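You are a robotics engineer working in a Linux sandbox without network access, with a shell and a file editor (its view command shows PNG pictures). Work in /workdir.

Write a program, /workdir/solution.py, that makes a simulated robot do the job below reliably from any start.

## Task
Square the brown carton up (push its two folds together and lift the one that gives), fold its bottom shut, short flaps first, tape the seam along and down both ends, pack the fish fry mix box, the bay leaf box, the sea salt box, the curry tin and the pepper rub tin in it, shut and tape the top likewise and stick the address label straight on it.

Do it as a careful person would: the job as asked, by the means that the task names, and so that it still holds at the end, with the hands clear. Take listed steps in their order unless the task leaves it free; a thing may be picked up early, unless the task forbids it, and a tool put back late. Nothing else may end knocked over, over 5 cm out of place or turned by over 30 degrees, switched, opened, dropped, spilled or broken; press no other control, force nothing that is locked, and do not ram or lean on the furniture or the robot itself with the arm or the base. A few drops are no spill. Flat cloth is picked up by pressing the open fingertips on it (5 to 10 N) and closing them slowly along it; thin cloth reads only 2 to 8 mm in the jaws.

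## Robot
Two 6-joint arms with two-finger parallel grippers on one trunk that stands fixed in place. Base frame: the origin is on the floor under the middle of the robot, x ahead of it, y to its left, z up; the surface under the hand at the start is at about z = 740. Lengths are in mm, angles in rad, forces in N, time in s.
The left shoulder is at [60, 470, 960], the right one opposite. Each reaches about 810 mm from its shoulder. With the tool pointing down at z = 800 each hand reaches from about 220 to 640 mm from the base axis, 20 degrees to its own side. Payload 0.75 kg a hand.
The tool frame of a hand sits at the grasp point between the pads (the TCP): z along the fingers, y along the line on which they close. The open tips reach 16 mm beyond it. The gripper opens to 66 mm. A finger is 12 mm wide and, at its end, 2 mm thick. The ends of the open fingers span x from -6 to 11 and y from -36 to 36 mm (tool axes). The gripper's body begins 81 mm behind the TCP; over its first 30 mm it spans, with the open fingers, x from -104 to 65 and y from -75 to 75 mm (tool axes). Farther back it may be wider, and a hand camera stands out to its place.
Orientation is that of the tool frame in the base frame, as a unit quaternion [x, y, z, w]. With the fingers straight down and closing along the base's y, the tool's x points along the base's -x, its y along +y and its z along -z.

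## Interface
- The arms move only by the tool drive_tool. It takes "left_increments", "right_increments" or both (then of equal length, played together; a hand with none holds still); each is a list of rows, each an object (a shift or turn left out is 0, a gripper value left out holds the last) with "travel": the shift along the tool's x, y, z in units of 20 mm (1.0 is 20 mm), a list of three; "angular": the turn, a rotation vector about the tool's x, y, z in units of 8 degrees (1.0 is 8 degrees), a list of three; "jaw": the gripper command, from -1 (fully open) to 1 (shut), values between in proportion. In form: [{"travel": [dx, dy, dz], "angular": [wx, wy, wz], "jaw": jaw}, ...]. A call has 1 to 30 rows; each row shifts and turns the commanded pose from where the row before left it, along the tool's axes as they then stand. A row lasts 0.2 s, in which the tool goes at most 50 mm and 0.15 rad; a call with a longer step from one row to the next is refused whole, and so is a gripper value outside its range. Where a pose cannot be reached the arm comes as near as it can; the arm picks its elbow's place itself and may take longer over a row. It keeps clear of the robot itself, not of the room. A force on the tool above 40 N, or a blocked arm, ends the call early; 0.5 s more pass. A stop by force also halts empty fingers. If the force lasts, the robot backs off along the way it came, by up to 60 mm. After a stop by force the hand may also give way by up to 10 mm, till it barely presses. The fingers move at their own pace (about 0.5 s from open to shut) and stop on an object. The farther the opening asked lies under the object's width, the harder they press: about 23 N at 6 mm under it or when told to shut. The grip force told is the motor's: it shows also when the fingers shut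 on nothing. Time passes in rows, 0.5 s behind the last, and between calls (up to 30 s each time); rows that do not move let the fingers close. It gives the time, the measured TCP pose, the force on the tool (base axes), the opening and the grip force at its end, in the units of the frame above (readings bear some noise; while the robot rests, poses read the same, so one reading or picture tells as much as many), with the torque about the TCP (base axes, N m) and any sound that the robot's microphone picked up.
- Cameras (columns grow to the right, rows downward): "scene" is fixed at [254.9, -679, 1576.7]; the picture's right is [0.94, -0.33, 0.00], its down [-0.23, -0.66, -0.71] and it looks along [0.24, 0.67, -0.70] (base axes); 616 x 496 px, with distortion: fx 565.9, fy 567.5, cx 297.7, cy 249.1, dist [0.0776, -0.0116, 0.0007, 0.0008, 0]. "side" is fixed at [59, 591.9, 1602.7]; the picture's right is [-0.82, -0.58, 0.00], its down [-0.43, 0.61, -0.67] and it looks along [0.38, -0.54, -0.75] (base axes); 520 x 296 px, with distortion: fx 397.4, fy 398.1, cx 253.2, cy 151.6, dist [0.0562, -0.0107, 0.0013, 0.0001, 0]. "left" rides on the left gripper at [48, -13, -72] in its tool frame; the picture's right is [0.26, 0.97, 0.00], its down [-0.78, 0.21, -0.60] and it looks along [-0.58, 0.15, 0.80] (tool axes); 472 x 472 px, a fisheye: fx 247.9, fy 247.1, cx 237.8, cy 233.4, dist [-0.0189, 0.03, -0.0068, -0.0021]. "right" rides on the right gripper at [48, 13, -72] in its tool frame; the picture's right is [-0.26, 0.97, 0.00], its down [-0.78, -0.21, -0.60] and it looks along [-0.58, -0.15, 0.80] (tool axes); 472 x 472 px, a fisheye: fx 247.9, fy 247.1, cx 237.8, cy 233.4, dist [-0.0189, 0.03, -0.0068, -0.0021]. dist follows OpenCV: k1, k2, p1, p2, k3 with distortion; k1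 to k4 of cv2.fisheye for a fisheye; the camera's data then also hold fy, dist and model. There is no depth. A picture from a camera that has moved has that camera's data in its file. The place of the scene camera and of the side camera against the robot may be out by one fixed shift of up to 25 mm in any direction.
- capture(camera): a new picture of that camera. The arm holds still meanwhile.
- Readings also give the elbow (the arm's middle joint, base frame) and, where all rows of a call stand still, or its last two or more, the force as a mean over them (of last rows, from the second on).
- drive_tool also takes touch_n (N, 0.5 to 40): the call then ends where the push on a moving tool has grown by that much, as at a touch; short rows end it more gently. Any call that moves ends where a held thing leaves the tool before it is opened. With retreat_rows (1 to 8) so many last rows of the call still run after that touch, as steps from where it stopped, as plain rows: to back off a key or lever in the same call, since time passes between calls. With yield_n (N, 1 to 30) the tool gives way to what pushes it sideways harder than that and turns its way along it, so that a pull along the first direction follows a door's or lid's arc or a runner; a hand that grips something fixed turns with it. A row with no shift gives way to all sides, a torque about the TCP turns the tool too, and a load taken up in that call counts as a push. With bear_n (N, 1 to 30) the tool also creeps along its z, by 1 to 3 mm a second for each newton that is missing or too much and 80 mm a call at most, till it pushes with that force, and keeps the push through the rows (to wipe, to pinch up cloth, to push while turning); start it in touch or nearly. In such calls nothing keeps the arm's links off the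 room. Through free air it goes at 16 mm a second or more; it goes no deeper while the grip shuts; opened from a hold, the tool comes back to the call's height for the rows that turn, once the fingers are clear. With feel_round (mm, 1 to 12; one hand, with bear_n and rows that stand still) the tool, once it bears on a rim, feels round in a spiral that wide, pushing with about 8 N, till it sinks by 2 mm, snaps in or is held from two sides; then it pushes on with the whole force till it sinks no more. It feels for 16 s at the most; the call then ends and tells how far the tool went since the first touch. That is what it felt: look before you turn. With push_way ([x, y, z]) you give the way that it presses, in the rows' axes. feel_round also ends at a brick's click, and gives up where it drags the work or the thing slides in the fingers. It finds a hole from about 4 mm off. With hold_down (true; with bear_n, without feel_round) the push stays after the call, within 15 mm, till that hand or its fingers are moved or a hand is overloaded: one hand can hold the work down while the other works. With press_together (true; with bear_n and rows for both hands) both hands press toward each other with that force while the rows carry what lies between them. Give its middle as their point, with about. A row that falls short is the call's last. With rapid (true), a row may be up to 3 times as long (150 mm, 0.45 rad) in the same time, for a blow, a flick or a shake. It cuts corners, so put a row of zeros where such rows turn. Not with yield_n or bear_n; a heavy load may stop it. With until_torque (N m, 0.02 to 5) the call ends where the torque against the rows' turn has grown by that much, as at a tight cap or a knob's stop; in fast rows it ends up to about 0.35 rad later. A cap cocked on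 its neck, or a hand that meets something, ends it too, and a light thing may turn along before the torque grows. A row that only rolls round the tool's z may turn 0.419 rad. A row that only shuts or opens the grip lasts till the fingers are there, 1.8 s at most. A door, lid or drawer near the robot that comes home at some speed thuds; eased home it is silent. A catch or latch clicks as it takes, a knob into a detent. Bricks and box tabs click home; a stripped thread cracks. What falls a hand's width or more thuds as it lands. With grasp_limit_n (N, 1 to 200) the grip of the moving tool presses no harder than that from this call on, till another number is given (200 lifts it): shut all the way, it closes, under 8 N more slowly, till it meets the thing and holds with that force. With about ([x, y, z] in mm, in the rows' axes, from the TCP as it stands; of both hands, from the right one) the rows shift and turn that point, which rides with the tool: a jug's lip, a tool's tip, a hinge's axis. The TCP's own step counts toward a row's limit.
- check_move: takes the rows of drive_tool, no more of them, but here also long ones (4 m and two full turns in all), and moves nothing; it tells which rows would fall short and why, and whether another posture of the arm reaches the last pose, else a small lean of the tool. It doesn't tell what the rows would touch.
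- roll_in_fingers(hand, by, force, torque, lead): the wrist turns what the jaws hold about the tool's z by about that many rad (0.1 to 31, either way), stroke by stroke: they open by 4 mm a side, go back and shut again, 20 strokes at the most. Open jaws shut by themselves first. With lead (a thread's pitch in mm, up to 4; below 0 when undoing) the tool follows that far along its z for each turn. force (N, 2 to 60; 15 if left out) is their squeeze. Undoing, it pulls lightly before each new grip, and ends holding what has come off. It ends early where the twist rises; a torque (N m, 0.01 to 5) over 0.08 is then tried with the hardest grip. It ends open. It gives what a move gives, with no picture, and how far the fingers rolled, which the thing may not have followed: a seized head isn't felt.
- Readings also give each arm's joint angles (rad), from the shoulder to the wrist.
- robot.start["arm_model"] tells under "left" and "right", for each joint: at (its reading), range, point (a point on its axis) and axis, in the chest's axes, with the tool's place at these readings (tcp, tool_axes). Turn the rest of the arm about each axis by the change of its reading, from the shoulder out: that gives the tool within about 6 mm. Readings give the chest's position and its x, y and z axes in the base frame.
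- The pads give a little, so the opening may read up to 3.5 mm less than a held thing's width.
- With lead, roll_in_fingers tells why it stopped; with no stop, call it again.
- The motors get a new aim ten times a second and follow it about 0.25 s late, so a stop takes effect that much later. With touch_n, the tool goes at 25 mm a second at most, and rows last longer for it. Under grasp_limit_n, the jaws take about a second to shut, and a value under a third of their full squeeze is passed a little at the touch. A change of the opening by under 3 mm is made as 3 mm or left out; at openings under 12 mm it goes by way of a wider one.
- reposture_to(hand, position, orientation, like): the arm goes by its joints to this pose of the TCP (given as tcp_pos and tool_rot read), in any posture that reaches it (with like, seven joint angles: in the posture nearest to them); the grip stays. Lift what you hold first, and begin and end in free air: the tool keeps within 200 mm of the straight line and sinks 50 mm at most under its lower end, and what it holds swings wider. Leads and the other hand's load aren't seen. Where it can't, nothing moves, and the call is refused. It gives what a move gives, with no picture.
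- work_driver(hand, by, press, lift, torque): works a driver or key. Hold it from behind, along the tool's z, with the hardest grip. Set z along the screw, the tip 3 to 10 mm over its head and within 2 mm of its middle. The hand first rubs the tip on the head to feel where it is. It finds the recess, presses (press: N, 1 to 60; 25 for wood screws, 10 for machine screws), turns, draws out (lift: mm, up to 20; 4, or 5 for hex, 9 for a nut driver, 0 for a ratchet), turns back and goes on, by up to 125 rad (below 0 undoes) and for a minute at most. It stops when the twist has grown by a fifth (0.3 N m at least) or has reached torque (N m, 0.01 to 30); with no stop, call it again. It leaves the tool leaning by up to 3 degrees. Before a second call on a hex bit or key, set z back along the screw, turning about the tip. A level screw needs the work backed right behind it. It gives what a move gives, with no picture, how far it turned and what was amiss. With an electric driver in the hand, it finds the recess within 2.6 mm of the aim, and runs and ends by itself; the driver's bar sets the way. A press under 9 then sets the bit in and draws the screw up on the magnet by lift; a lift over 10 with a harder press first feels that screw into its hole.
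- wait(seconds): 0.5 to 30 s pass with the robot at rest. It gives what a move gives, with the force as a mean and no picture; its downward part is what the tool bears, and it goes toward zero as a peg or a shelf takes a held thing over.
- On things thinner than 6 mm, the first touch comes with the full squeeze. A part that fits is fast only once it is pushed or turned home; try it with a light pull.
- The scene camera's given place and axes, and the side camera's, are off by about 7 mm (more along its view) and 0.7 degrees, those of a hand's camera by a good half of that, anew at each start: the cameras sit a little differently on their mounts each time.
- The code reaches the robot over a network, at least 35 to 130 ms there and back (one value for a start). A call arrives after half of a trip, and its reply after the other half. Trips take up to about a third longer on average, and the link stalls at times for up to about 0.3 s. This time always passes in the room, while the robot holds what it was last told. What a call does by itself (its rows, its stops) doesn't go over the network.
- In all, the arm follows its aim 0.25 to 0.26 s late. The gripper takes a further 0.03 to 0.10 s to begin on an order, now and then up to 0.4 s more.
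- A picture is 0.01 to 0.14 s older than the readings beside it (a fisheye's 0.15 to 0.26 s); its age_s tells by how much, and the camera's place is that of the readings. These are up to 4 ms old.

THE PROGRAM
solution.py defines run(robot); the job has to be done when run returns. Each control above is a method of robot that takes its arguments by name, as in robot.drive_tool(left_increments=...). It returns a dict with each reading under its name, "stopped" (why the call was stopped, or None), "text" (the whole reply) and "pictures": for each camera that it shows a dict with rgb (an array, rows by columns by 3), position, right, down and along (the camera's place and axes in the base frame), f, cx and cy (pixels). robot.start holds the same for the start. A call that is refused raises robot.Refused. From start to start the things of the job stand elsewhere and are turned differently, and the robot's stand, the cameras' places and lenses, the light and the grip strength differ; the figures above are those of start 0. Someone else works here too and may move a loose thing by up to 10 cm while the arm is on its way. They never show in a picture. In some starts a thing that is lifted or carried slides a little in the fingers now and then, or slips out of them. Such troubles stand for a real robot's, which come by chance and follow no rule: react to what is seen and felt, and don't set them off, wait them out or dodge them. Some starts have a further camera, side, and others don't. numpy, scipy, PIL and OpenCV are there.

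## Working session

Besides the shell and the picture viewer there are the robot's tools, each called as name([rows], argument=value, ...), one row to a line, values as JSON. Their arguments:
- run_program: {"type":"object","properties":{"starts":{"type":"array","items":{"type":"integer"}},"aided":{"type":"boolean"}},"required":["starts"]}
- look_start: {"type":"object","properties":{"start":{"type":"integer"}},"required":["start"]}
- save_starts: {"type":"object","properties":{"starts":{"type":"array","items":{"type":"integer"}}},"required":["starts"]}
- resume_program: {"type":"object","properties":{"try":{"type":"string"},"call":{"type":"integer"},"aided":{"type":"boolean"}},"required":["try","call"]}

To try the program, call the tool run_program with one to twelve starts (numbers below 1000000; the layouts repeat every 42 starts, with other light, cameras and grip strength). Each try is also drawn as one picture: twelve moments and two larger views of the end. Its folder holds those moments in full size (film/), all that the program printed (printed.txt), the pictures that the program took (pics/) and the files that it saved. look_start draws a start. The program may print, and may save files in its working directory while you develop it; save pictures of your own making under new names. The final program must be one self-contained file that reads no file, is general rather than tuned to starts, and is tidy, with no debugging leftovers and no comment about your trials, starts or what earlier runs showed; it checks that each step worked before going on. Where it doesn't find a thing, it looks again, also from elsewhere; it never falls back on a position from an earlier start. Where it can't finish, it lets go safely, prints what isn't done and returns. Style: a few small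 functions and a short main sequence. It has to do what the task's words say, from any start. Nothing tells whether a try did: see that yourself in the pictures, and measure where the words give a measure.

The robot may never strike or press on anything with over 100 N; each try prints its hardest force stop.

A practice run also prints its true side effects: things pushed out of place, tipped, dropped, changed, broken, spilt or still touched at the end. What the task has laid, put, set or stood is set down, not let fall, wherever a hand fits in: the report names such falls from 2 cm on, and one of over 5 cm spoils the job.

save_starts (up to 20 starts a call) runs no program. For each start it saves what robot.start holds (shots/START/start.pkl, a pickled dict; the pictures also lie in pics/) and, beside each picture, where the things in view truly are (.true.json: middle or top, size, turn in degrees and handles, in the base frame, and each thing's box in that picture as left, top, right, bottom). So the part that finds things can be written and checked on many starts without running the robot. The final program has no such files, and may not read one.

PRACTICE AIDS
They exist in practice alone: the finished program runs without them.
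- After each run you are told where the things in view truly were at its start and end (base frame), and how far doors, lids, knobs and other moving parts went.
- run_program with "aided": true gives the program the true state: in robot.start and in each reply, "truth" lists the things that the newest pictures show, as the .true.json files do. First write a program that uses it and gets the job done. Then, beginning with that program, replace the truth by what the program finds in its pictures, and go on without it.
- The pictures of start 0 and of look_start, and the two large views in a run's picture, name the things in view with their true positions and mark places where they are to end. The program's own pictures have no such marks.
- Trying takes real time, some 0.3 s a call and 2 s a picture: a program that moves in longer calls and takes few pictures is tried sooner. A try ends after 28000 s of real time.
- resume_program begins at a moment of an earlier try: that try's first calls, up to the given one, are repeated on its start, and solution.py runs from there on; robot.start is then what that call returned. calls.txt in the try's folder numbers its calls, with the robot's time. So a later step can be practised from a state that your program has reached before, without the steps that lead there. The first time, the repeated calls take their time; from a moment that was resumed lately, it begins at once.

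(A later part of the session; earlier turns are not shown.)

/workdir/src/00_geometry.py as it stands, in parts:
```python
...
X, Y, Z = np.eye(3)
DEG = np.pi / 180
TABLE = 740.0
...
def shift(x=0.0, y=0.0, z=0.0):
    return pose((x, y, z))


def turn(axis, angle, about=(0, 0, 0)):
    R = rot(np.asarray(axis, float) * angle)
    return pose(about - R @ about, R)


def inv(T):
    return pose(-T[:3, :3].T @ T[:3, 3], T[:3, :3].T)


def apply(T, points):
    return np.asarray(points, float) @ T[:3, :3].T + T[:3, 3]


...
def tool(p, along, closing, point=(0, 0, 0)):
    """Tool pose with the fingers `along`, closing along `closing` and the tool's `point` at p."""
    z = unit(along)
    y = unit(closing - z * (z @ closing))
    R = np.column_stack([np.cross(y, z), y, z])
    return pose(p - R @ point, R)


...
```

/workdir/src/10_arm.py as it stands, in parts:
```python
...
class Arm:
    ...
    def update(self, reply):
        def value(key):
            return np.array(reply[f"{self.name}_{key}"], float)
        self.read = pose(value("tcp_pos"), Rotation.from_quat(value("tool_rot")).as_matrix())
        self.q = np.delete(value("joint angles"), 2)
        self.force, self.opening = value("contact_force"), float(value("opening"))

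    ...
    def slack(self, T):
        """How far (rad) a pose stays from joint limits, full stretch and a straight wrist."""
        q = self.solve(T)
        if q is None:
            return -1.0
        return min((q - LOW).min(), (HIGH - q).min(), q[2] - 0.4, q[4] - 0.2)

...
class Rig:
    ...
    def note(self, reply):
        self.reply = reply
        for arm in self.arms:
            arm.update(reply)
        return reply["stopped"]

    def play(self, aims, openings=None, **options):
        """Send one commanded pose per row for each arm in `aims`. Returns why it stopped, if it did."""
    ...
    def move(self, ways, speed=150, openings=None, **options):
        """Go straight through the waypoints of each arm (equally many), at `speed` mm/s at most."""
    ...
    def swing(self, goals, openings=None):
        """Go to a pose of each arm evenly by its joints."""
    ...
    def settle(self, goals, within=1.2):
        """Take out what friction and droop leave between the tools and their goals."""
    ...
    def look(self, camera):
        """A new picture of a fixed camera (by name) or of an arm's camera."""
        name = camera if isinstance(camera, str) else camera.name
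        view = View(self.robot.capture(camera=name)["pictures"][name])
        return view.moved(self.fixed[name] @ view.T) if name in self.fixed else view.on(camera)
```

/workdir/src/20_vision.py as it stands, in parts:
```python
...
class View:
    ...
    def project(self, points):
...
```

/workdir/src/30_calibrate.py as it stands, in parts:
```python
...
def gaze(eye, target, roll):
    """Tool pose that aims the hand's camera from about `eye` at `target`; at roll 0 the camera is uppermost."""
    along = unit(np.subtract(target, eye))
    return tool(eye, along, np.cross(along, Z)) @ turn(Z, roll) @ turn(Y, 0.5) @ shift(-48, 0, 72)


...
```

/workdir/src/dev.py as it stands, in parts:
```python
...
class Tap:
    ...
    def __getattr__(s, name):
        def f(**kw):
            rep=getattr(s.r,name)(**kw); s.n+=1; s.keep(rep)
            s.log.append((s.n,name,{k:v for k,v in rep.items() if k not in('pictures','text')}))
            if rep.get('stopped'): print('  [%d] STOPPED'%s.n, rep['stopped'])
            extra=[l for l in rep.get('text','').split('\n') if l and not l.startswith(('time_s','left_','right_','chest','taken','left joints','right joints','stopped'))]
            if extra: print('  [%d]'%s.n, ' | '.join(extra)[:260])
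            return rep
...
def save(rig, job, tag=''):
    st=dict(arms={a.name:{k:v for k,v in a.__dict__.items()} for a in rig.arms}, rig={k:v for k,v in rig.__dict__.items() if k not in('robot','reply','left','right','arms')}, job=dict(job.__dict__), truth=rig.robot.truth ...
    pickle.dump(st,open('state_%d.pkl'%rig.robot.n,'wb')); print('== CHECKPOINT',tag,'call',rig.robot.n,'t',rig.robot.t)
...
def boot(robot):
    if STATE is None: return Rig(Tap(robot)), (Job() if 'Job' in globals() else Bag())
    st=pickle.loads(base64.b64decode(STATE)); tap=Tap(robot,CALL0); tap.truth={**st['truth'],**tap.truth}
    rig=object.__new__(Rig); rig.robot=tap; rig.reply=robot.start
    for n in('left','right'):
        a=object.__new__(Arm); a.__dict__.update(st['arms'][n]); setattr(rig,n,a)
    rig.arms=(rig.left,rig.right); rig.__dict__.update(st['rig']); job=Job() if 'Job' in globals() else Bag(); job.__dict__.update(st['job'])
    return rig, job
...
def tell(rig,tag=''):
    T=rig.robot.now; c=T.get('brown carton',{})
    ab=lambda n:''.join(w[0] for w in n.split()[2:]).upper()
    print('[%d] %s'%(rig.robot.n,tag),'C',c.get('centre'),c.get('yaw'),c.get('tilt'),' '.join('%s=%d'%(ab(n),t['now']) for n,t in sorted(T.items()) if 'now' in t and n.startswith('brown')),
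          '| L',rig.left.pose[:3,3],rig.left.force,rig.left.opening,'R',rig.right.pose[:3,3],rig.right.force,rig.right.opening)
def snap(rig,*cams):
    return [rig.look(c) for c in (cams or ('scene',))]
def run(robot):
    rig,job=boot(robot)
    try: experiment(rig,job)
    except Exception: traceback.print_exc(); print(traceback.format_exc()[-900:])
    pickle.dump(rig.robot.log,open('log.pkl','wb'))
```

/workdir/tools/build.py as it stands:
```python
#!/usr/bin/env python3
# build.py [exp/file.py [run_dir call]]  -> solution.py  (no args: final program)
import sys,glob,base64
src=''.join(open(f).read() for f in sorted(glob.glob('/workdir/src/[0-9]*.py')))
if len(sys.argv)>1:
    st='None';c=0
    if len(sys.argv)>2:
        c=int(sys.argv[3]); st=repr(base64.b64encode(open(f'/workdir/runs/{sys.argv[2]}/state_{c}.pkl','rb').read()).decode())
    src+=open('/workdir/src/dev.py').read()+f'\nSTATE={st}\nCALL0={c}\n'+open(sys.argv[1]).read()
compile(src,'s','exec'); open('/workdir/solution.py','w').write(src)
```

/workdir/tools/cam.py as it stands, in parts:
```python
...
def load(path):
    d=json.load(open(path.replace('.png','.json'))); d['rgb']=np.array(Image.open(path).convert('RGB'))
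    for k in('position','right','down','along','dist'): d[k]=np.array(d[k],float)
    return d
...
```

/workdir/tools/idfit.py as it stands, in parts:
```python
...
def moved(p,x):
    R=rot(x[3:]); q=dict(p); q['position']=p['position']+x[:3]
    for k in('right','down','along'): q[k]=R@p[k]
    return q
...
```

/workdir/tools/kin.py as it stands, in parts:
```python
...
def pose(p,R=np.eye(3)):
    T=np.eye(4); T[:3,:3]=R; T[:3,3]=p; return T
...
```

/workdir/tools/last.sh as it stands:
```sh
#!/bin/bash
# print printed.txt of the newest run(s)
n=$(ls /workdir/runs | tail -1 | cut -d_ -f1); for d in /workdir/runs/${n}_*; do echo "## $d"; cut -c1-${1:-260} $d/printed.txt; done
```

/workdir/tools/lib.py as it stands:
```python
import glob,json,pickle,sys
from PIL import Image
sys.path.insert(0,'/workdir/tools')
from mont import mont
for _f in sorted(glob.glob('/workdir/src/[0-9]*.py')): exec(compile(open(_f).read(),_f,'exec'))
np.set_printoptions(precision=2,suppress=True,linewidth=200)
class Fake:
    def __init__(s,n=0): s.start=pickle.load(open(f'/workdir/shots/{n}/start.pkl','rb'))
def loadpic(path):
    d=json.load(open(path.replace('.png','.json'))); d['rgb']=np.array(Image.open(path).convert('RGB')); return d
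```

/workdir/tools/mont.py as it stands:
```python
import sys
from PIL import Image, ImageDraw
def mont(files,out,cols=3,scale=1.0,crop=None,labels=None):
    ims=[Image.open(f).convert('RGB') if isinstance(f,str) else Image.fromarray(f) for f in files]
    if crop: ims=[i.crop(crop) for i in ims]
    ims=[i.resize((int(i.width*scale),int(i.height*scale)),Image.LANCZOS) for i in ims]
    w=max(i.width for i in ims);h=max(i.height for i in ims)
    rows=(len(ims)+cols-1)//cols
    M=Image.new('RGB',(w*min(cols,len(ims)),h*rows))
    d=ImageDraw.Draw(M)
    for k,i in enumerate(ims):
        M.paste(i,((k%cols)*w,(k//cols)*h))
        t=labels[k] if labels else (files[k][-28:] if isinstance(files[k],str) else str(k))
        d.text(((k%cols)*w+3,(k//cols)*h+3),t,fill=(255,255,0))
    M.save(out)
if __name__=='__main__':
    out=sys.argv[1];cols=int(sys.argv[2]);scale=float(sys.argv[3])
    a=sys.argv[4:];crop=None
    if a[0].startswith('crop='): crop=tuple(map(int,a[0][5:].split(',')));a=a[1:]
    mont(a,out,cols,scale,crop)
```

```bash
cd /workdir; cat > exp/fing.py <<'E'
def experiment(rig,job):
    L,R=rig.arms; out=[]
    for roll,op,d in((90,66,230),(90,66,130),(0,66,230),(0,66,130),(0,0,130),(90,0,130),(180,66,230)):
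        T=tool(np.array([400,-150,960.]),-Z,Y)@turn(Z,-roll*DEG)
        tg=apply(T,(0,0,-60 if d>200 else -10))
        G=gaze(tg+[0,d+20,0],tg,-90*DEG)
        print(L.slack(G),R.slack(T))
        if L.slack(G)<0: G=gaze(tg+[0,d+20,0],tg,0)
        rig.swing({L:G,R:T},openings={R:op,L:66}); rig.settle({L:G,R:T}); rig.note(rig.robot.wait(seconds=.5))
        v=rig.look(L); v2=rig.look(R); out.append((v.__dict__,R.pose,roll,op,v2.__dict__))
    pickle.dump(out,open('fing.pkl','wb'))
E
python3 tools/build.py exp/fing.py 006_start27 39
```

```text
(no output)
```

resume_program(try="006_start27", call=39, aided=true)

```text
start 27: the program ran to its end; ended at 105 s after 53 calls; force stops 0; side effects: none; picture: runs/007_start27/film.png
truly, at the start (base frame, mm): brown carton middle [395.0, -45.0, 742.0], turned -90.0 degrees; fish fry mix box middle [375.0, 275.0, 772.0], turned 135.0 degrees; brown carton inside top [350.0, -45.0, 828.0], turned -90.0 degrees; bay leaf box middle [482.0, 306.0, 767.0], turned 135.0 degrees; sea salt box middle [483.0, 446.0, 769.0], turned 135.0 degrees; curry tin middle [412.0, 383.0, 772.0], turned 132.0 degrees; pepper rub tin middle [554.0, 368.0, 772.0], turned 132.0 degrees; address label middle [639.0, -430.0, 815.0], turned -90.0 degrees; brown carton front bottom flap middle [301.0, -45.0, 742.0], turned to 0.0 degrees (shut 90.0, open 0.0); brown carton left bottom flap middle [305.0, -10.0, 749.0], turned to 0.0 degrees (shut 90.0, open 0.0); brown carton left wall middle [395.0, -10.0, 749.0], turned to 2.0 degrees (shut 90.0, open 0.0); brown carton back bottom flap middle [301.0, -215.0, 752.0], turned to 0.0 degrees (shut 90.0, open 0.0); brown carton back wall middle [395.0, -215.0,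 752.0], turned to 178.0 degrees (shut 90.0, open 0.0); seasoning board middle [445.0, 339.0, 746.0], turned 132.0 degrees; brown carton left top flap middle [485.0, -10.0, 749.0], turned to 0.0 degrees (shut 90.0, open 0.0); brown carton front top flap middle [489.0, -45.0, 742.0], turned to 0.0 degrees (shut 90.0, open 0.0)
truly, at the end (base frame, mm): brown carton middle [395.0, -45.0, 742.0], turned -90.0 degrees; fish fry mix box middle [375.0, 275.0, 772.0], turned 135.0 degrees; brown carton inside top [350.0, -45.0, 828.0], turned -90.0 degrees; bay leaf box middle [482.0, 306.0, 767.0], turned 135.0 degrees; sea salt box middle [483.0, 446.0, 769.0], turned 135.0 degrees; curry tin middle [412.0, 383.0, 772.0], turned 132.0 degrees; pepper rub tin middle [554.0, 368.0, 772.0], turned 132.0 degrees; address label middle [639.0, -430.0, 815.0], turned -90.0 degrees; brown carton back wall middle [395.0, -215.0, 752.0], turned to 178.0 degrees (shut 90.0, open 0.0); brown carton back top flap middle [489.0, -215.0, 752.0], turned to 0.0 degrees (shut 90.0, open 0.0); brown carton back bottom flap middle [301.0, -215.0, 752.0], turned to 0.0 degrees (shut 90.0, open 0.0); brown carton left wall middle [395.0, -10.0, 749.0], turned to 2.0 degrees (shut 90.0, open 0.0); brown carton front top flap middle [489.0, -45.0, 742.0], turned to 0.0 degrees (shut 90.0, open 0.0); brown carton front bottom flap middle [301.0, -45.0, 742.0], turned to 0.0 degrees (shut 90.0, open 0.0); brown carton left top flap middle [485.0, -10.0, 749.0], turned to 0.0 degrees (shut 90.0, open 0.0); brown carton left bottom flap middle [305.0, -10.0, 749.0], turned to 0.0 degrees (shut 90.0, open 0.0)
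truly, parts that move: brown carton front bottom flap turns from 90 (shut) to 0 (open) degrees: 0 at the start, 0 to 0 on the way, 0 at the end; brown carton left bottom flap turns from 90 (shut) to 0 (open) degrees: 0 at the start, 0 to 0 on the way, 0 at the end; brown carton left wall turns from 90 (shut) to 0 (open) degrees: 2 at the start, 2 to 2 on the way, 2 at the end; brown carton back bottom flap turns from 90 (shut) to 0 (open) degrees: 0 at the start, 0 to 0 on the way, 0 at the end; brown carton back wall turns from 90 (shut) to 0 (open) degrees: 178 at the start, 178 to 178 on the way, 178 at the end; brown carton left top flap turns from 90 (shut) to 0 (open) degrees: 0 at the start, 0 to 0 on the way, 0 at the end; brown carton front top flap turns from 90 (shut) to 0 (open) degrees: 0 at the start, 0 to 0 on the way, 0 at the end; brown carton back top flap turns from 90 (shut) to 0 (open) degrees: 0 at the start, 0 to 0 on the way, 0 at the end
0.19859230691968444 0.8075209378158801
-0.0033340040630731593 0.8075209378158801
0.19859230691968444 0.8075209378158801
-0.0033340040630731593 0.8075209378158801
-0.0033340040630731593 0.8075209378158801
-0.0033340040630731593 0.8075209378158801
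0.19859230691968444 0.6675117498888801
```

```bash
cd /workdir; cat >> tools/lib.py <<'E'
def asview(d):
    v=object.__new__(View); v.__dict__.update(d); return v
def rect(v,o,ex,ey,w,h,res=1.0,gain=1.0,step=None):
    U,V=np.meshgrid((np.arange(int(w/res))-w/res/2)*res,(np.arange(int(h/res))-h/res/2)*res)
    m=v.project(np.array(o,float)+U[...,None]*np.array(ex,float)+V[...,None]*np.array(ey,float)).astype(np.float32)
    im=cv2.remap(v.rgb,m[...,0],m[...,1],cv2.INTER_CUBIC); im=(255*(im/255.)**(1/gain)).astype(np.uint8)
    if step:
        H,W=im.shape[:2]; o=im.copy()
        for k in range(-60,61):
            x=int(W/2+k*step/res);y=int(H/2+k*step/res); c=(0,255,255) if k%5==0 else (255,255,255)
            cv2.line(o,(x,0),(x,H),c,1);cv2.line(o,(0,y),(W,y),c,1)
        im=cv2.addWeighted(im,.7,o,.3,0)
    return im
def newest(): 
    return sorted(glob.glob('/workdir/runs/*'))[-1]
E
python3 - <<'E'
import sys; sys.path.insert(0,'/workdir/tools')
from lib import *
out=pickle.load(open(newest()+'/fing.pkl','rb')); ims=[];Lb=[]
for k,(d,T,roll,op,_) in enumerate(out[:6]):
    v=asview(d); v=v.moved(inv(T)@v.T); print(v.T[:3,3])
    big=k in(0,2); w,res=(280,.5) if big else (112,.2)
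    c=v.T[:3,3]
    if abs(c[0])>abs(c[1]): ims.append(rect(v,[np.sign(c[0])*6,0,-100 if big else -20],Y,Z,w,w,res,1.5,10)); Lb.append(f'y right, op {op} cam {c}')
    else: ims.append(rect(v,[0,np.sign(c[1])*(op/2+2),-100 if big else -20],X,Z,w,w,res,1.5,10)); Lb.append(f'x right op {op} cam {c}')
mont(ims,'v/a.png',3,1,labels=Lb)
E
```

```text
[-245.88    0.51  -48.58]
[-149.49  -13.02  -11.09]
[  2.88 247.13 -48.39]
[-12.55 146.98  -5.44]
[-14.23 149.14  -6.23]
[-147.81  -11.65   -6.41]
```

View /workdir/v/a.png

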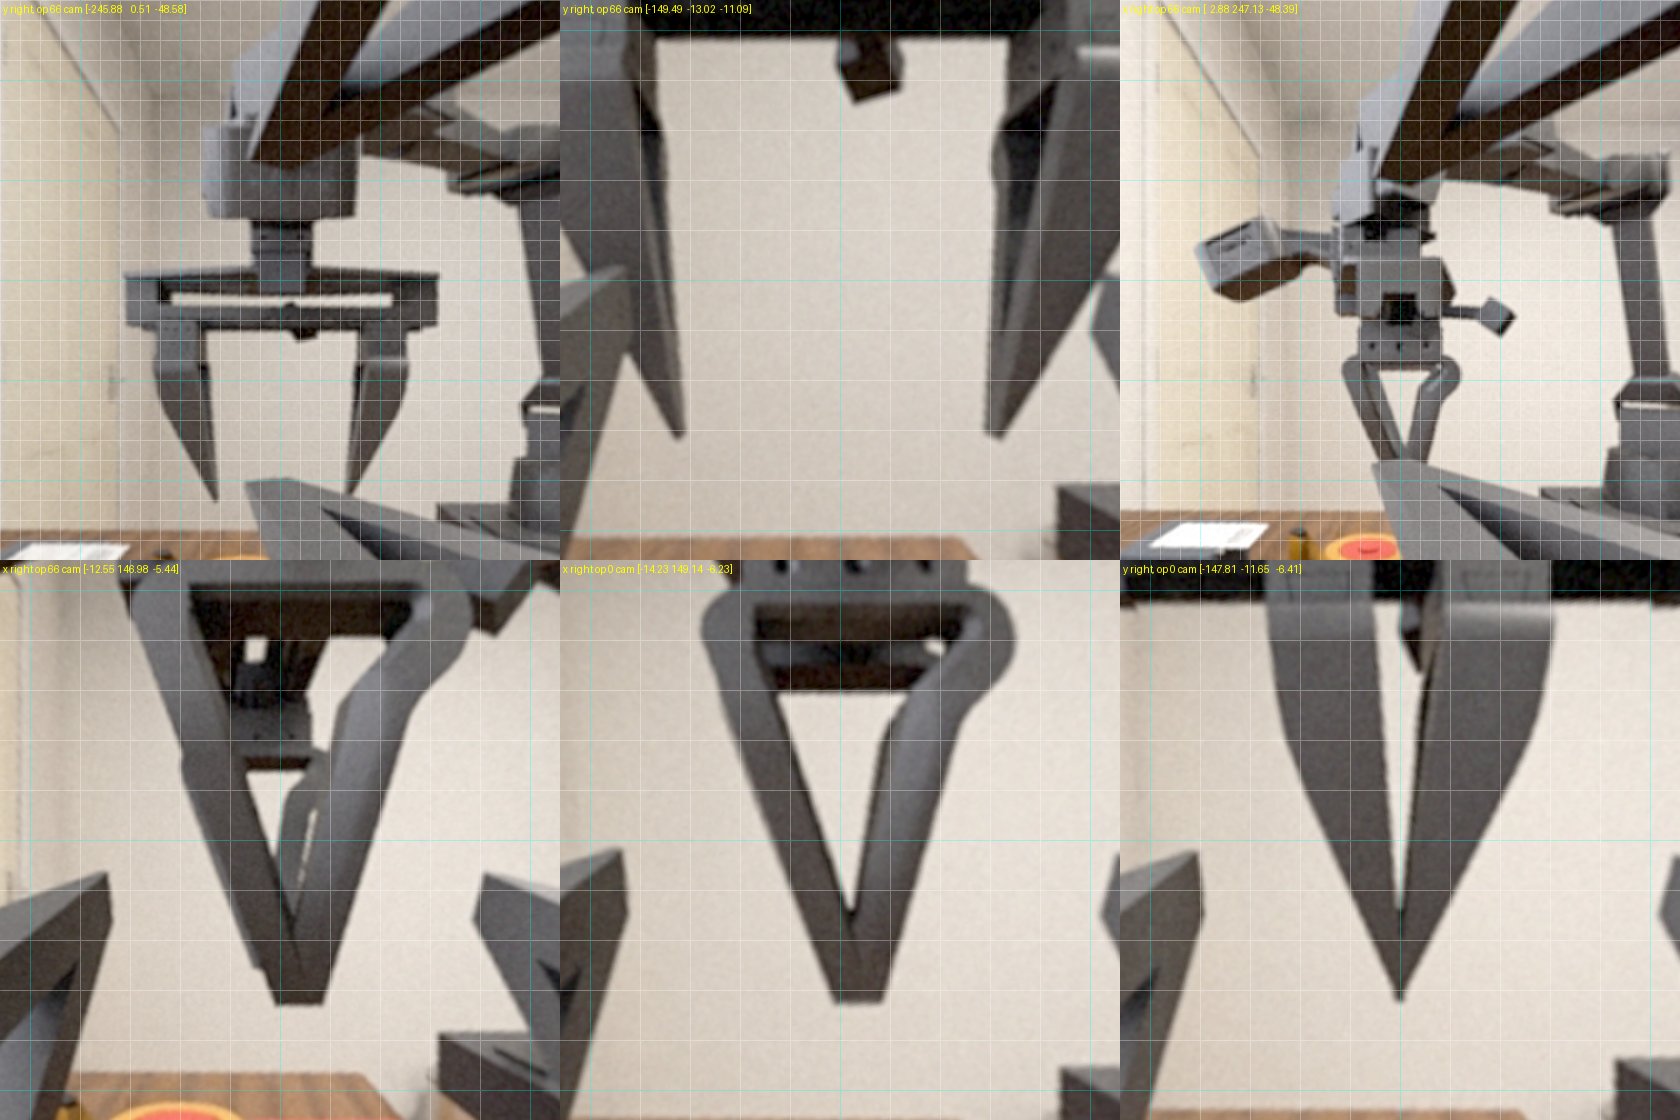

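```bash
cd /workdir
cat > exp/touch.py <<'E'
def experiment(rig,job):
    L,R=rig.arms
    for pl,pr,lean in(([300,130],[300,-375],0),([520,130],[560,-280],30),([300,130],[300,-375],20)):
        def hand(a,p,z):
            return tool(np.array([*p,TABLE+z]),(0,-a.side*np.sin(lean*DEG),-np.cos(lean*DEG)),a.side*X*(-1),(4,0,16))
        rig.move({a:shift(z=120)@a.goal for a in rig.arms}) if L.pose[2,3]<850 else None
        rig.swing({L:hand(L,pl,150),R:hand(R,pr,150)},openings={L:0,R:0})
        g={L:hand(L,pl,14),R:hand(R,pr,14)}; rig.move(g); rig.settle(g)
        for z in range(12,-8,-2):
            rig.play({a:[shift(z=-2)@a.aim]*3 for a in rig.arms})
            print(lean,z,*[(round(apply(a.pose,(4,0,16))[2]-TABLE,1),round(rig.reply[a.name+'_mean force'][2],1)) for a in rig.arms])
        for a,p in((L,pl),(R,pr)):
          for f in(3,8):
            rig.move({a:hand(a,p,30)}); s=rig.move({a:hand(a,p,-12)},touch_n=f); print(a.name,f,s,apply(a.pose,(4,0,16))[2]-TABLE,a.force)
            rig.play({a:[shift(z=20)@a.aim]*2}); print('  after +20:',(a.read-a.aim)[:3,3])
E
python3 tools/build.py exp/touch.py 006_start27 39
```

```text
(no output)
```

resume_program(try="006_start27", call=39)

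```text
start 27: the program ran to its end; ended at 157 s after 83 calls; force stops 2, the hardest at 48 N; side effects: none; picture: runs/008_start27/film.png
truly, at the start (base frame, mm): brown carton middle [395.0, -45.0, 742.0], turned -90.0 degrees; fish fry mix box middle [375.0, 275.0, 772.0], turned 135.0 degrees; brown carton inside top [350.0, -45.0, 828.0], turned -90.0 degrees; bay leaf box middle [482.0, 306.0, 767.0], turned 135.0 degrees; sea salt box middle [483.0, 446.0, 769.0], turned 135.0 degrees; curry tin middle [412.0, 383.0, 772.0], turned 132.0 degrees; pepper rub tin middle [554.0, 368.0, 772.0], turned 132.0 degrees; address label middle [639.0, -430.0, 815.0], turned -90.0 degrees; brown carton front bottom flap middle [301.0, -45.0, 742.0], turned to 0.0 degrees (shut 90.0, open 0.0); brown carton left bottom flap middle [305.0, -10.0, 749.0], turned to 0.0 degrees (shut 90.0, open 0.0); brown carton left wall middle [395.0, -10.0, 749.0], turned to 2.0 degrees (shut 90.0, open 0.0); brown carton back bottom flap middle [301.0, -215.0, 752.0], turned to 0.0 degrees (shut 90.0, open 0.0); brown carton back wall middle [395.0, -215.0, 752.0], turned to 178.0 degrees (shut 90.0, open 0.0); seasoning board middle [445.0, 339.0, 746.0], turned 132.0 degrees; brown carton left top flap middle [485.0, -10.0, 749.0], turned to 0.0 degrees (shut 90.0, open 0.0); brown carton front top flap middle [489.0, -45.0, 742.0], turned to 0.0 degrees (shut 90.0, open 0.0)
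truly, at the end (base frame, mm): brown carton middle [395.0, -45.0, 742.0], turned -90.0 degrees; fish fry mix box middle [375.0, 275.0, 772.0], turned 135.0 degrees; brown carton inside top [350.0, -45.0, 828.0], turned -90.0 degrees; bay leaf box middle [482.0, 306.0, 767.0], turned 135.0 degrees; sea salt box middle [483.0, 446.0, 769.0], turned 135.0 degrees; curry tin middle [412.0, 383.0, 772.0], turned 132.0 degrees; pepper rub tin middle [554.0, 368.0, 772.0], turned 132.0 degrees; address label middle [639.0, -430.0, 815.0], turned -90.0 degrees; brown carton right bottom flap middle [305.0, -250.0, 745.0], turned to -0.0 degrees (shut 90.0, open 0.0); red tape gun middle [410.0, -450.0, 769.0], turned 0.0 degrees; brown carton left bottom flap middle [305.0, -10.0, 749.0], turned to 0.0 degrees (shut 90.0, open 0.0); brown carton right wall middle [395.0, -250.0, 745.0], turned to 2.0 degrees (shut 90.0, open 0.0); brown carton back bottom flap middle [301.0, -215.0, 752.0], turned to 0.0 degrees (shut 90.0, open 0.0); brown carton left wall middle [395.0, -10.0, 749.0], turned to 2.0 degrees (shut 90.0, open 0.0); brown carton front bottom flap middle [301.0, -45.0, 742.0], turned to 0.0 degrees (shut 90.0, open 0.0); brown carton back wall middle [395.0, -215.0, 752.0], turned to 178.0 degrees (shut 90.0, open 0.0)
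truly, parts that move: brown carton front bottom flap turns from 90 (shut) to 0 (open) degrees: 0 at the start, 0 to 0 on the way, 0 at the end; brown carton left bottom flap turns from 90 (shut) to 0 (open) degrees: 0 at the start, 0 to 0 on the way, 0 at the end; brown carton left wall turns from 90 (shut) to 0 (open) degrees: 2 at the start, 2 to 2 on the way, 2 at the end; brown carton back bottom flap turns from 90 (shut) to 0 (open) degrees: 0 at the start, 0 to 0 on the way, 0 at the end; brown carton back wall turns from 90 (shut) to 0 (open) degrees: 178 at the start, 178 to 178 on the way, 178 at the end; brown carton left top flap turns from 90 (shut) to 0 (open) degrees: 0 at the start, 0 to 0 on the way, 0 at the end; brown carton front top flap turns from 90 (shut) to 0 (open) degrees: 0 at the start, 0 to 0 on the way, 0 at the end; brown carton back top flap turns from 90 (shut) to 0 (open) degrees: 0 at the start, 0 to 0 on the way, 0 at the end
(2.0), 8.2) (np.float64(0.5), 34.5)
  [110] STOPPED stopped in row 3 (right hand): the force on the tool passed its limit at 48 N (the readings are from after the stop); the commanded pose is now the measured one
  [110] stops so far: 2, the hardest at 48 N
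20 -6 (np.float64(2.1), 9.4) (np.float64(0.9), 38.8)
  [111] stops so far: 2, the hardest at 48 N
  [112] STOPPED stopped in row 1 (left hand): the force on the tool changed by as much as was asked; the commanded pose now lies on the row's line, as far along as the tool got
  [112] stops so far: 2, the hardest at 48 N
left 3 stopped in row 1 (left hand): the force on the tool changed by as much as was asked; the commanded pose now lies on the row's line, as far along as the tool got 22.561830544002305 [ 1.8 -2.4 -4.4]
  [113] stops so far: 2, the hardest at 48 N
  after +20: [-1.2  1.3 -2.4]
  [114] stops so far: 2, the hardest at 48 N
  [115] STOPPED stopped in row 2 (left hand): the force on the tool changed by as much as was asked; the commanded pose now lies on the row's line, as far along as the tool got
  [115] stops so far: 2, the hardest at 48 N
left 8 stopped in row 2 (left hand): the force on the tool changed by as much as was asked; the commanded pose now lies on the row's line, as far along as the tool got 1.9740993441265573 [ 0.2  0.5 -0.4]
  [116] stops so far: 2, the hardest at 48 N
  after +20: [-1.3  1.3 -5.7]
  [117] stops so far: 2, the hardest at 48 N
  [118] STOPPED stopped in row 1 (right hand): the force on the tool changed by as much as was asked; the commanded pose now lies on the row's line, as far along as the tool got
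  [118] stops so far: 2, the hardest at 48 N
right 3 stopped in row 1 (right hand): the force on the tool changed by as much as was asked; the commanded pose now lies on the row's line, as far along as the tool got 23.51524199946789 [ 1.2 -0.6 -5.2]
  [119] stops so far: 2, the hardest at 48 N
  after +20: [-2.4  0.  -0.2]
  [120] stops so far: 2, the hardest at 48 N
  [121] STOPPED stopped in row 2 (right hand): the force on the tool changed by as much as was asked; the commanded pose now lies on the row's line, as far along as the tool got
  [121] stops so far: 2, the hardest at 48 N
right 8 stopped in row 2 (right hand): the force on the tool changed by as much as was asked; the commanded pose now lies on the row's line, as far along as the tool got 0.9978550593801856 [ 0.1 -0.8  1.7]
  [122] stops so far: 2, the hardest at 48 N
  after +20: [ 0.1 -0.6 -2.3]
```

```bash
cd /workdir; tools/last.sh | sed 's/np.float64//g'; python3 tools/mont.py v/a.png 2 1.5 runs/006_start27/pics/04[6-9]*.png
```

```text
## /workdir/runs/008_start27
0 12 ((12.9), 1.8) ((12.8), 1.0)
0 10 ((12.4), 2.7) ((11.5), 2.7)
0 8 ((9.7), 2.9) ((9.7), 3.2)
0 6 ((7.3), 2.6) ((7.5), 2.8)
0 4 ((5.1), 3.2) ((6.3), 3.0)
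0 2 ((2.9), 3.0) ((4.4), 3.3)
0 0 ((0.4), 2.9) ((2.1), 3.2)
0 -2 ((-0.1), 5.6) ((-0.1), 3.1)
0 -4 ((-0.1), 9.7) ((-1.6), 7.9)
0 -6 ((-0.2), 13.8) ((-1.7), 14.9)
  [57] STOPPED stopped in row 1 (left hand): the force on the tool changed by as much as was asked; the commanded pose now lies on the row's line, as far along as the tool got
left 3 stopped in row 1 (left hand): the force on the tool changed by as much as was asked; the commanded pose now lies on the row's line, as far along as the tool got 18.119739718018423 [-0.4  2.  -0.9]
  after +20: [-0.6  0.9 -4.3]
  [60] STOPPED stopped in row 2 (left hand): the force on the tool changed by as much as was asked; the commanded pose now lies on the row's line, as far along as the tool got
left 8 stopped in row 2 (left hand): the force on the tool changed by as much as was asked; the commanded pose now lies on the row's line, as far along as the tool got 0.2000394079987018 [ 0.6  1.7 -0.5]
  after +20: [-2.3  1.7 -5.3]
  [63] STOPPED stopped in row 1 (right hand): the force on the tool changed by as much as was asked; the commanded pose now lies on the row's line, as far along as the tool got
right 3 stopped in row 1 (right hand): the force on the tool changed by as much as was asked; the commanded pose now lies on the row's line, as far along as the tool got 29.362888579588912 [-0.6  0.3 -4.9]
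  after +20: [-2.1 -0.6 -1.5]
  [66] STOPPED stopped in row 2 (right hand): the force on the tool changed by as much as was asked; the commanded pose now lies on the row's line, as far along as the tool got
right 8 stopped in row 2 (right hand): the force on the tool changed by as much as was asked; the commanded pose now lies on the row's line, as far along as the tool got -1.3027189856103405 [-2.9  0.   3.9]
  after +20: [-2.6 -0.7 -3.2]
  [71] STOPPED stopped in row 1 (right hand): the force on the tool passed its limit at 42 N (the readings are from after the stop); the commanded pose is now the measured one
  [71] stops so far: 1, the hardest at 42 N
  [72] stops so far: 1, the hardest at 42 N
30 12 ((7.6), 1.3) ((32.1), 5.3)
  [73] stops so far: 1, the hardest at 42 N
30 10 ((7.9), 2.5) ((32.1), 7.0)
  [74] stops so far: 1, the hardest at 42 N
30 8 ((6.3), 3.7) ((32.0), 8.3)
  [75] stops so far: 1, the hardest at 42 N
30 6 ((3.8), 3.6) ((31.9), 9.2)
  [76] stops so far: 1, the hardest at 42 N
30 4 ((3.7), 5.2) ((31.4), 12.5)
  [77] stops so far: 1, the hardest at 42 N
30 2 ((3.6), 8.0) ((31.2), 13.6)
  [78] stops so far: 1, the hardest at 42 N
30 0 ((3.6), 10.8) ((31.0), 17.3)
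  [79] stops so far: 1, the hardest at 42 N
30 -2 ((3.4), 11.8) ((30.8), 20.1)
  [80] stops so far: 1, the hardest at 42 N
30 -4 ((3.3), 15.0) ((30.7), 20.6)
  [81] stops so far: 1, the hardest at 42 N
30 -6 ((3.3), 16.0) ((30.5), 22.5)
  [82] stops so far: 1, the hardest at 42 N
  [83] STOPPED stopped in row 2 (left hand): the force on the tool changed by as much as was asked; the commanded pose now lies on the row's line, as far along as the tool got
  [83] stops so far: 1, the hardest at 42 N
left 3 stopped in row 2 (left hand): the force on the tool changed by as much as was asked; the commanded pose now lies on the row's line, as far along as the tool got 14.178800967743427 [ 3.  -1.9 -3.9]
  [84] stops so far: 1, the hardest at 42 N
  after +20: [ 0.2 -0.3 -1.5]
  [85] stops so far: 1, the hardest at 42 N
  [86] STOPPED stopped in row 2 (left hand): the force on the tool changed by as much as was asked; the commanded pose now lies on the row's line, as far along as the tool got
  [86] stops so far: 1, the hardest at 42 N
left 8 stopped in row 2 (left hand): the force on the tool changed by as much as was asked; the commanded pose now lies on the row's line, as far along as the tool got 3.969617125799118 [ 1.4  0.  -0.6]
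  [87] stops so far: 1, the hardest at 42 N
  after +20: [-1.4  0.6 -7.7]
  [88] stops so far: 1, the hardest at 42 N
  [89] STOPPED stopped in row 2 (right hand): the force on the tool changed by as much as was asked; the commanded pose now lies on the row's line, as far along as the tool got
  [89] stops so far: 1, the hardest at 42 N
right 3 stopped in row 2 (right hand): the force on the tool changed by as much as was asked; the commanded pose now lies on the row's line, as far along as the tool got 37.53004736474975 [-1.6 -2.  -2.7]
  [90] stops so far: 1, the hardest at 42 N
  after +20: [-0.8  0.4 -2.6]
  [91] stops so far: 1, the hardest at 42 N
  [92] STOPPED stopped in row 2 (right hand): the force on the tool changed by as much as was asked; the commanded pose now lies on the row's line, as far along as the tool got
  [92] stops so far: 1, the hardest at 42 N
right 8 stopped in row 2 (right hand): the force on the tool changed by as much as was asked; the commanded pose now lies on the row's line, as far along as the tool got 30.22885632315888 [-0.8  0.2  3.2]
  [93] stops so far: 1, the hardest at 42 N
  after +20: [-4.4  0.1 -9.9]
  [94] stops so far: 1, the hardest at 42 N
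  [95] stops so far: 1, the hardest at 42 N
  [96] stops so far: 1, the hardest at 42 N
  [97] stops so far: 1, the hardest at 42 N
  [98] stops so far: 1, the hardest at 42 N
  [99] stops so far: 1, the hardest at 42 N
  [100] stops so far: 1, the hardest at 42 N
  [101] stops so far: 1, the hardest at 42 N
20 12 ((13.0), -0.2) ((11.0), 3.4)
  [102] stops so far: 1, the hardest at 42 N
20 10 ((13.1), 2.0) ((9.1), 3.3)
  [103] stops so far: 1, the hardest at 42 N
20 8 ((13.1), 3.1) ((6.6), 3.1)
  [104] stops so far: 1, the hardest at 42 N
20 6 ((11.3), 3.4) ((5.0), 2.8)
  [105] stops so far: 1, the hardest at 42 N
20 4 ((9.3), 3.7) ((3.2), 3.1)
  [106] stops so far: 1, the hardest at 42 N
20 2 ((6.7), 3.9) ((1.3), 3.2)
  [107] stops so far: 1, the hardest at 42 N
20 0 ((4.1), 3.3) ((0.8), 14.3)
  [108] stops so far: 1, the hardest at 42 N
20 -2 ((2.4), 3.8) ((0.6), 25.9)
  [109] stops so far: 1, the hardest at 42 N
20 -4 ((2.0), 8.2) ((0.5), 34.5)
  [110] STOPPED stopped in row 3 (right hand): the force on the tool passed its limit at 48 N (the readings are from after the stop); the commanded pose is now the measured one
  [110] stops so far: 2, the hardest at 48 N
20 -6 ((2.1), 9.4) ((0.9), 38.8)
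  [111] stops so far: 2, the hardest at 48 N
  [112] STOPPED stopped in row 1 (left hand): the force on the tool changed by as much as was asked; the commanded pose now lies on the row's line, as far along as the tool got
  [112] stops so far: 2, the hardest at 48 N
left 3 stopped in row 1 (left hand): the force on the tool changed by as much as was asked; the commanded pose now lies on the row's line, as far along as the tool got 22.561830544002305 [ 1.8 -2.4 -4.4]
  [113] stops so far: 2, the hardest at 48 N
  after +20: [-1.2  1.3 -2.4]
  [114] stops so far: 2, the hardest at 48 N
  [115] STOPPED stopped in row 2 (left hand): the force on the tool changed by as much as was asked; the commanded pose now lies on the row's line, as far along as the tool got
  [115] stops so far: 2, the hardest at 48 N
left 8 stopped in row 2 (left hand): the force on the tool changed by as much as was asked; the commanded pose now lies on the row's line, as far along as the tool got 1.9740993441265573 [ 0.2  0.5 -0.4]
  [116] stops so far: 2, the hardest at 48 N
  after +20: [-1.3  1.3 -5.7]
  [117] stops so far: 2, the hardest at 48 N
  [118] STOPPED stopped in row 1 (right hand): the force on the tool changed by as much as was asked; the commanded pose now lies on the row's line, as far along as the tool got
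  [118] stops so far: 2, the hardest at 48 N
right 3 stopped in row 1 (right hand): the force on the tool changed by as much as was asked; the commanded pose now lies on the row's line, as far along as the tool got 23.51524199946789 [ 1.2 -0.6 -5.2]
  [119] stops so far: 2, the hardest at 48 N
  after +20: [-2.4  0.  -0.2]
  [120] stops so far: 2, the hardest at 48 N
  [121] STOPPED stopped in row 2 (right hand): the force on the tool changed by as much as was asked; the commanded pose now lies on the row's line, as far along as the tool got
  [121] stops so far: 2, the hardest at 48 N
right 8 stopped in row 2 (right hand): the force on the tool changed by as much as was asked; the commanded pose now lies on the row's line, as far along as the tool got 0.9978550593801856 [ 0.1 -0.8  1.7]
  [122] stops so far: 2, the hardest at 48 N
  after +20: [ 0.1 -0.6 -2.3]
```

```bash
cd /workdir
python3 - <<'E'
s=open('/workdir/src/dev.py').read()
s=s.replace("'right joints','stopped')","'right joints','stopped','stops so far')").replace("rep['stopped'])\n","rep['stopped'][:75])\n")
s=s.replace("""    rig,job=boot(robot)
    try: experiment(rig,job)
    except Exception: traceback.print_exc(); print(traceback.format_exc()[-900:])
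""","""    import contextlib
    with open('out.txt','w') as f, contextlib.redirect_stdout(f):
        rig,job=boot(robot)
        try: experiment(rig,job)
        except Exception: print(traceback.format_exc()[-900:])
""")
s=s.replace("""' '.join('%s=%d'%(ab(n),t['now']) for n,t in sorted(T.items()) if 'now' in t and n.startswith('brown')),""","""' '.join('%s=%d'%(ab(n),t['now']) for n,t in sorted(T.items()) if 'now' in t and n.startswith('brown') and abs(t['now'])>=1),""")
s=s.replace("rig.left.force,rig.left.opening,","rig.left.force.round().astype(int),round(rig.left.opening),").replace("rig.right.force,rig.right.opening)","rig.right.force.round().astype(int),round(rig.right.opening))")
s=s.replace("rig.left.pose[:3,3],","rig.left.pose[:3,3].round().astype(int),").replace("rig.right.pose[:3,3],","rig.right.pose[:3,3].round().astype(int),")
open('/workdir/src/dev.py','w').write(s)
E
sed -i 's#$d/printed.txt#$d/out.txt $d/printed.txt 2>/dev/null#; s#; done#| sed "s/np.float64//g; s/\\.0,/,/g; s/\\.0\\]/]/g; s/  */ /g"; done#' tools/last.sh
cat > exp/sq2.py <<'E'
def experiment(rig,job):
    L,R=rig.arms
    F=job.flat
    def hand(s,a,z,lean):
        return F@tool(np.array([a,0,z]),(s*np.sin(lean*DEG),0,-np.cos(lean*DEG)),-s*Y,(-2,0,16))
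    rig.swing({L:hand(1,-132,150,20),R:hand(-1,302,150,20)})
    g={L:hand(1,-132,12,20),R:hand(-1,302,12,20)}
    rig.move(g); rig.settle(g); tell(rig,'above')
    g={L:hand(1,-132,7.5,20),R:hand(-1,302,7.5,20)}
    rig.move(g); rig.settle(g); tell(rig,'down'); snap(rig,L,R); save(rig,job,'down')
    def step(l,r):
        rig.play({a:[pose(F[:3,:3]@np.array(d,float))@a.aim]*3 for a,d in((L,l),(R,r))})
        tell(rig,[apply(inv(F)@a.pose,(-2,0,16))[[0,2]] for a in rig.arms])
    for k in range(5): step((4,0,0),(-4,0,0))
    snap(rig,L,R)
    for k in range(6): step((0,0,0),(-2,0,6))
    snap(rig,L,R,'scene')
    for k in range(6): step((0,0,0),(-5,0,10))
    snap(rig,L,R,'scene')
E
python3 tools/build.py exp/sq2.py 006_start27 39
```

```text
(no output)
```

resume_program(try="006_start27", call=39, aided=true)

```text
start 27: the program ran to its end; ended at 85 s after 38 calls; force stops 0; side effects: parcel left is still touched; picture: runs/009_start27/film.png
truly, at the start (base frame, mm): brown carton middle [395.0, -45.0, 742.0], turned -90.0 degrees; fish fry mix box middle [375.0, 275.0, 772.0], turned 135.0 degrees; brown carton inside top [350.0, -45.0, 828.0], turned -90.0 degrees; bay leaf box middle [482.0, 306.0, 767.0], turned 135.0 degrees; sea salt box middle [483.0, 446.0, 769.0], turned 135.0 degrees; curry tin middle [412.0, 383.0, 772.0], turned 132.0 degrees; pepper rub tin middle [554.0, 368.0, 772.0], turned 132.0 degrees; address label middle [639.0, -430.0, 815.0], turned -90.0 degrees; brown carton front bottom flap middle [301.0, -45.0, 742.0], turned to 0.0 degrees (shut 90.0, open 0.0); brown carton left bottom flap middle [305.0, -10.0, 749.0], turned to 0.0 degrees (shut 90.0, open 0.0); brown carton left wall middle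 [395.0, -10.0, 749.0], turned to 2.0 degrees (shut 90.0, open 0.0); brown carton back bottom flap middle [301.0, -215.0, 752.0], turned to 0.0 degrees (shut 90.0, open 0.0); brown carton back wall middle [395.0, -215.0, 752.0], turned to 178.0 degrees (shut 90.0, open 0.0); seasoning board middle [445.0, 339.0, 746.0], turned 132.0 degrees; brown carton left top flap middle [485.0, -10.0, 749.0], turned to 0.0 degrees (shut 90.0, open 0.0); brown carton front top flap middle [489.0, -45.0, 742.0], turned to 0.0 degrees (shut 90.0, open 0.0)
truly, at the end (base frame, mm): brown carton middle [399.0, -35.0, 742.0], turned -91.0 degrees; fish fry mix box middle [375.0, 275.0, 772.0], turned 135.0 degrees; brown carton inside top [355.0, -35.0, 828.0], turned -91.0 degrees; bay leaf box middle [482.0, 306.0, 767.0], turned 135.0 degrees; sea salt box middle [483.0, 446.0, 769.0], turned 135.0 degrees; curry tin middle [412.0, 383.0, 772.0], turned 132.0 degrees; pepper rub tin middle [554.0, 368.0, 772.0], turned 132.0 degrees; address label middle [639.0, -430.0, 815.0], turned -90.0 degrees; brown carton left wall middle [400.0, 0.0, 749.0], turned to 2.0 degrees (shut 90.0, open 0.0); brown carton left top flap middle [489.0, -1.0, 749.0], turned to 0.0 degrees (shut 90.0, open 0.0); brown carton left bottom flap middle [310.0, 1.0, 749.0], turned to 0.0 degrees (shut 90.0, open 0.0); brown carton back wall middle [397.0, -205.0, 752.0], turned to 178.0 degrees (shut 90.0, open 0.0); brown carton front top flap middle [493.0, -36.0, 742.0], turned to 0.0 degrees (shut 90.0, open 0.0); brown carton front bottom flap middle [305.0, -34.0, 742.0], turned to 0.0 degrees (shut 90.0, open 0.0); brown carton back bottom flap middle [303.0, -204.0, 752.0], turned to 0.0 degrees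 (shut 90.0, open 0.0); brown carton back top flap middle [491.0, -206.0, 752.0], turned to 0.0 degrees (shut 90.0, open 0.0)
truly, parts that move: brown carton front bottom flap turns from 90 (shut) to 0 (open) degrees: 0 at the start, 0 to 0 on the way, 0 at the end; brown carton left bottom flap turns from 90 (shut) to 0 (open) degrees: 0 at the start, 0 to 0 on the way, 0 at the end; brown carton left wall turns from 90 (shut) to 0 (open) degrees: 2 at the start, 2 to 2 on the way, 2 at the end; brown carton back bottom flap turns from 90 (shut) to 0 (open) degrees: 0 at the start, 0 to 0 on the way, 0 at the end; brown carton back wall turns from 90 (shut) to 0 (open) degrees: 178 at the start, 178 to 178 on the way, 178 at the end; brown carton left top flap turns from 90 (shut) to 0 (open) degrees: 0 at the start, 0 to 0 on the way, 0 at the end; brown carton front top flap turns from 90 (shut) to 0 (open) degrees: 0 at the start, 0 to 0 on the way, 0 at the end; brown carton back top flap turns from 90 (shut) to 0 (open) degrees: 0 at the start, 0 to 0 on the way, 0 at the end
```

```bash
cd /workdir; tools/last.sh; cat > tools/pics.sh <<'E'
#!/bin/bash
# pics.sh cols scale [pattern] [lastN]: montage of the newest run's pictures
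d=${RUN:-$(ls -d /workdir/runs/* | tail -1)}
python3 /workdir/tools/mont.py /workdir/v/a.png $1 $2 $(ls $d/pics/*${3}*.png | grep -v '/000_' | tail -${4:-12})
E
chmod +x tools/pics.sh; tools/pics.sh 4 0.8 "" 10
```

```text
## /workdir/runs/009_start27
[45] above C [395, -45, 742] -90.0 0 BW=178 LW=2 | L [392 91 767] [ 1 -1 3] 66 R [ 393 -350 766] [-2 1 -1] 66
[50] down C [395, -45, 742] -90.0 0 BW=178 LW=2 | L [393 91 763] [-5 4 3] 66 R [ 393 -350 762] [0 0 0] 66
== CHECKPOINT down call 52 t 63.2
[53] [array([-129.7, 8. ]), array([302.7, 6.9])] C [395, -45, 742] -90.0 0 BW=178 LW=2 | L [396 89 764] [-7 6 3] 66 R [ 393 -350 763] [-4 -2 1] 66
[54] [array([-125.6, 8.1]), array([298.7, 7.1])] C [396, -43, 742] -91.0 0 BW=178 LW=2 | L [396 85 764] [-4 4 2] 66 R [ 392 -346 763] [-4 -2 1] 66
[55] [array([-124.6, 8. ]), array([298.2, 7.1])] C [396, -42, 742] -91.0 0 BW=178 LW=2 | L [397 84 764] [-7 8 4] 66 R [ 393 -346 763] [-4 -4 1] 66
[56] [array([-123.6, 7.8]), array([298.4, 7. ])] C [397, -42, 742] -91.0 0 BW=178 LW=2 | L [399 83 764] [-8 12 7] 66 R [ 394 -346 763] [-5 -7 2] 66
[57] [array([-117. , 8.9]), array([292.6, 8. ])] C [398, -37, 742] -91.0 0 BW=178 LW=2 | L [400 77 765] [-4 7 4] 66 R [ 395 -340 764] [-6 -6 2] 66
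[60] [array([-115.6, 9.1]), array([290.2, 8. ])] C [399, -35, 742] -91.0 0 BW=178 LW=2 | L [400 75 765] [-3 6 4] 66 R [ 392 -338 764] [-1 -4 -5] 66
[61] [array([-115.4, 9.1]), array([283.2, 13.7])] C [399, -34, 742] -91.0 0 BW=178 LW=2 | L [400 75 765] [-3 6 4] 66 R [ 389 -331 769] [-1 -1 -6] 66
[62] [array([-115.2, 9.2]), array([281.3, 19.1])] C [399, -34, 742] -91.0 0 BW=178 LW=2 | L [400 75 765] [-3 6 5] 66 R [ 390 -329 775] [ 0 1 -6] 66
[63] [array([-115.2, 8.9]), array([279.8, 24.5])] C [399, -34, 742] -91.0 0 BW=178 LW=2 | L [400 75 765] [-3 6 5] 66 R [ 389 -327 780] [-1 -1 -5] 66
[64] [array([-115. , 8.8]), array([277.6, 30.6])] C [399, -35, 742] -91.0 0 BW=178 LW=2 | L [400 75 764] [-3 5 5] 66 R [ 389 -325 786] [-2 -2 -5] 66
[65] [array([-114.9, 8.8]), array([276.9, 37.1])] C [399, -35, 742] -91.0 0 BW=178 LW=2 | L [400 75 764] [-4 6 4] 66 R [ 389 -324 793] [-1 -1 -5] 66
[69] [array([-114.7, 8.8]), array([271.5, 46.6])] C [399, -35, 742] -91.0 0 BW=178 LW=2 | L [400 74 764] [-3 5 5] 66 R [ 389 -319 802] [-2 -2 -6] 66
[70] [array([-114.7, 9.1]), array([265.9, 57. ])] C [399, -35, 742] -91.0 0 BW=178 LW=2 | L [400 74 765] [-3 4 5] 66 R [ 389 -313 813] [-2 -2 -5] 66
[71] [array([-114.6, 9.1]), array([260.5, 66.8])] C [399, -35, 742] -91.0 0 BW=178 LW=2 | L [400 74 765] [-2 5 5] 66 R [ 389 -308 823] [-2 -1 -5] 66
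[72] [array([-114.5, 9.1]), array([256.5, 76.8])] C [399, -35, 742] -91.0 0 BW=178 LW=2 | L [400 74 765] [-3 5 4] 66 R [ 390 -304 833] [-1 -2 -6] 66
[73] [array([-114.4, 9.1]), array([251.3, 86.6])] C [399, -35, 742] -91.0 0 BW=178 LW=2 | L [400 74 765] [-2 4 4] 66 R [ 389 -299 842] [-1 -1 -6] 66
[74] [array([-114.3, 9.1]), array([247.5, 95.5])] C [399, -35, 742] -91.0 0 BW=178 LW=2 | L [400 74 765] [-1 5 6] 66 R [ 388 -295 851] [-1 0 -5] 66
```

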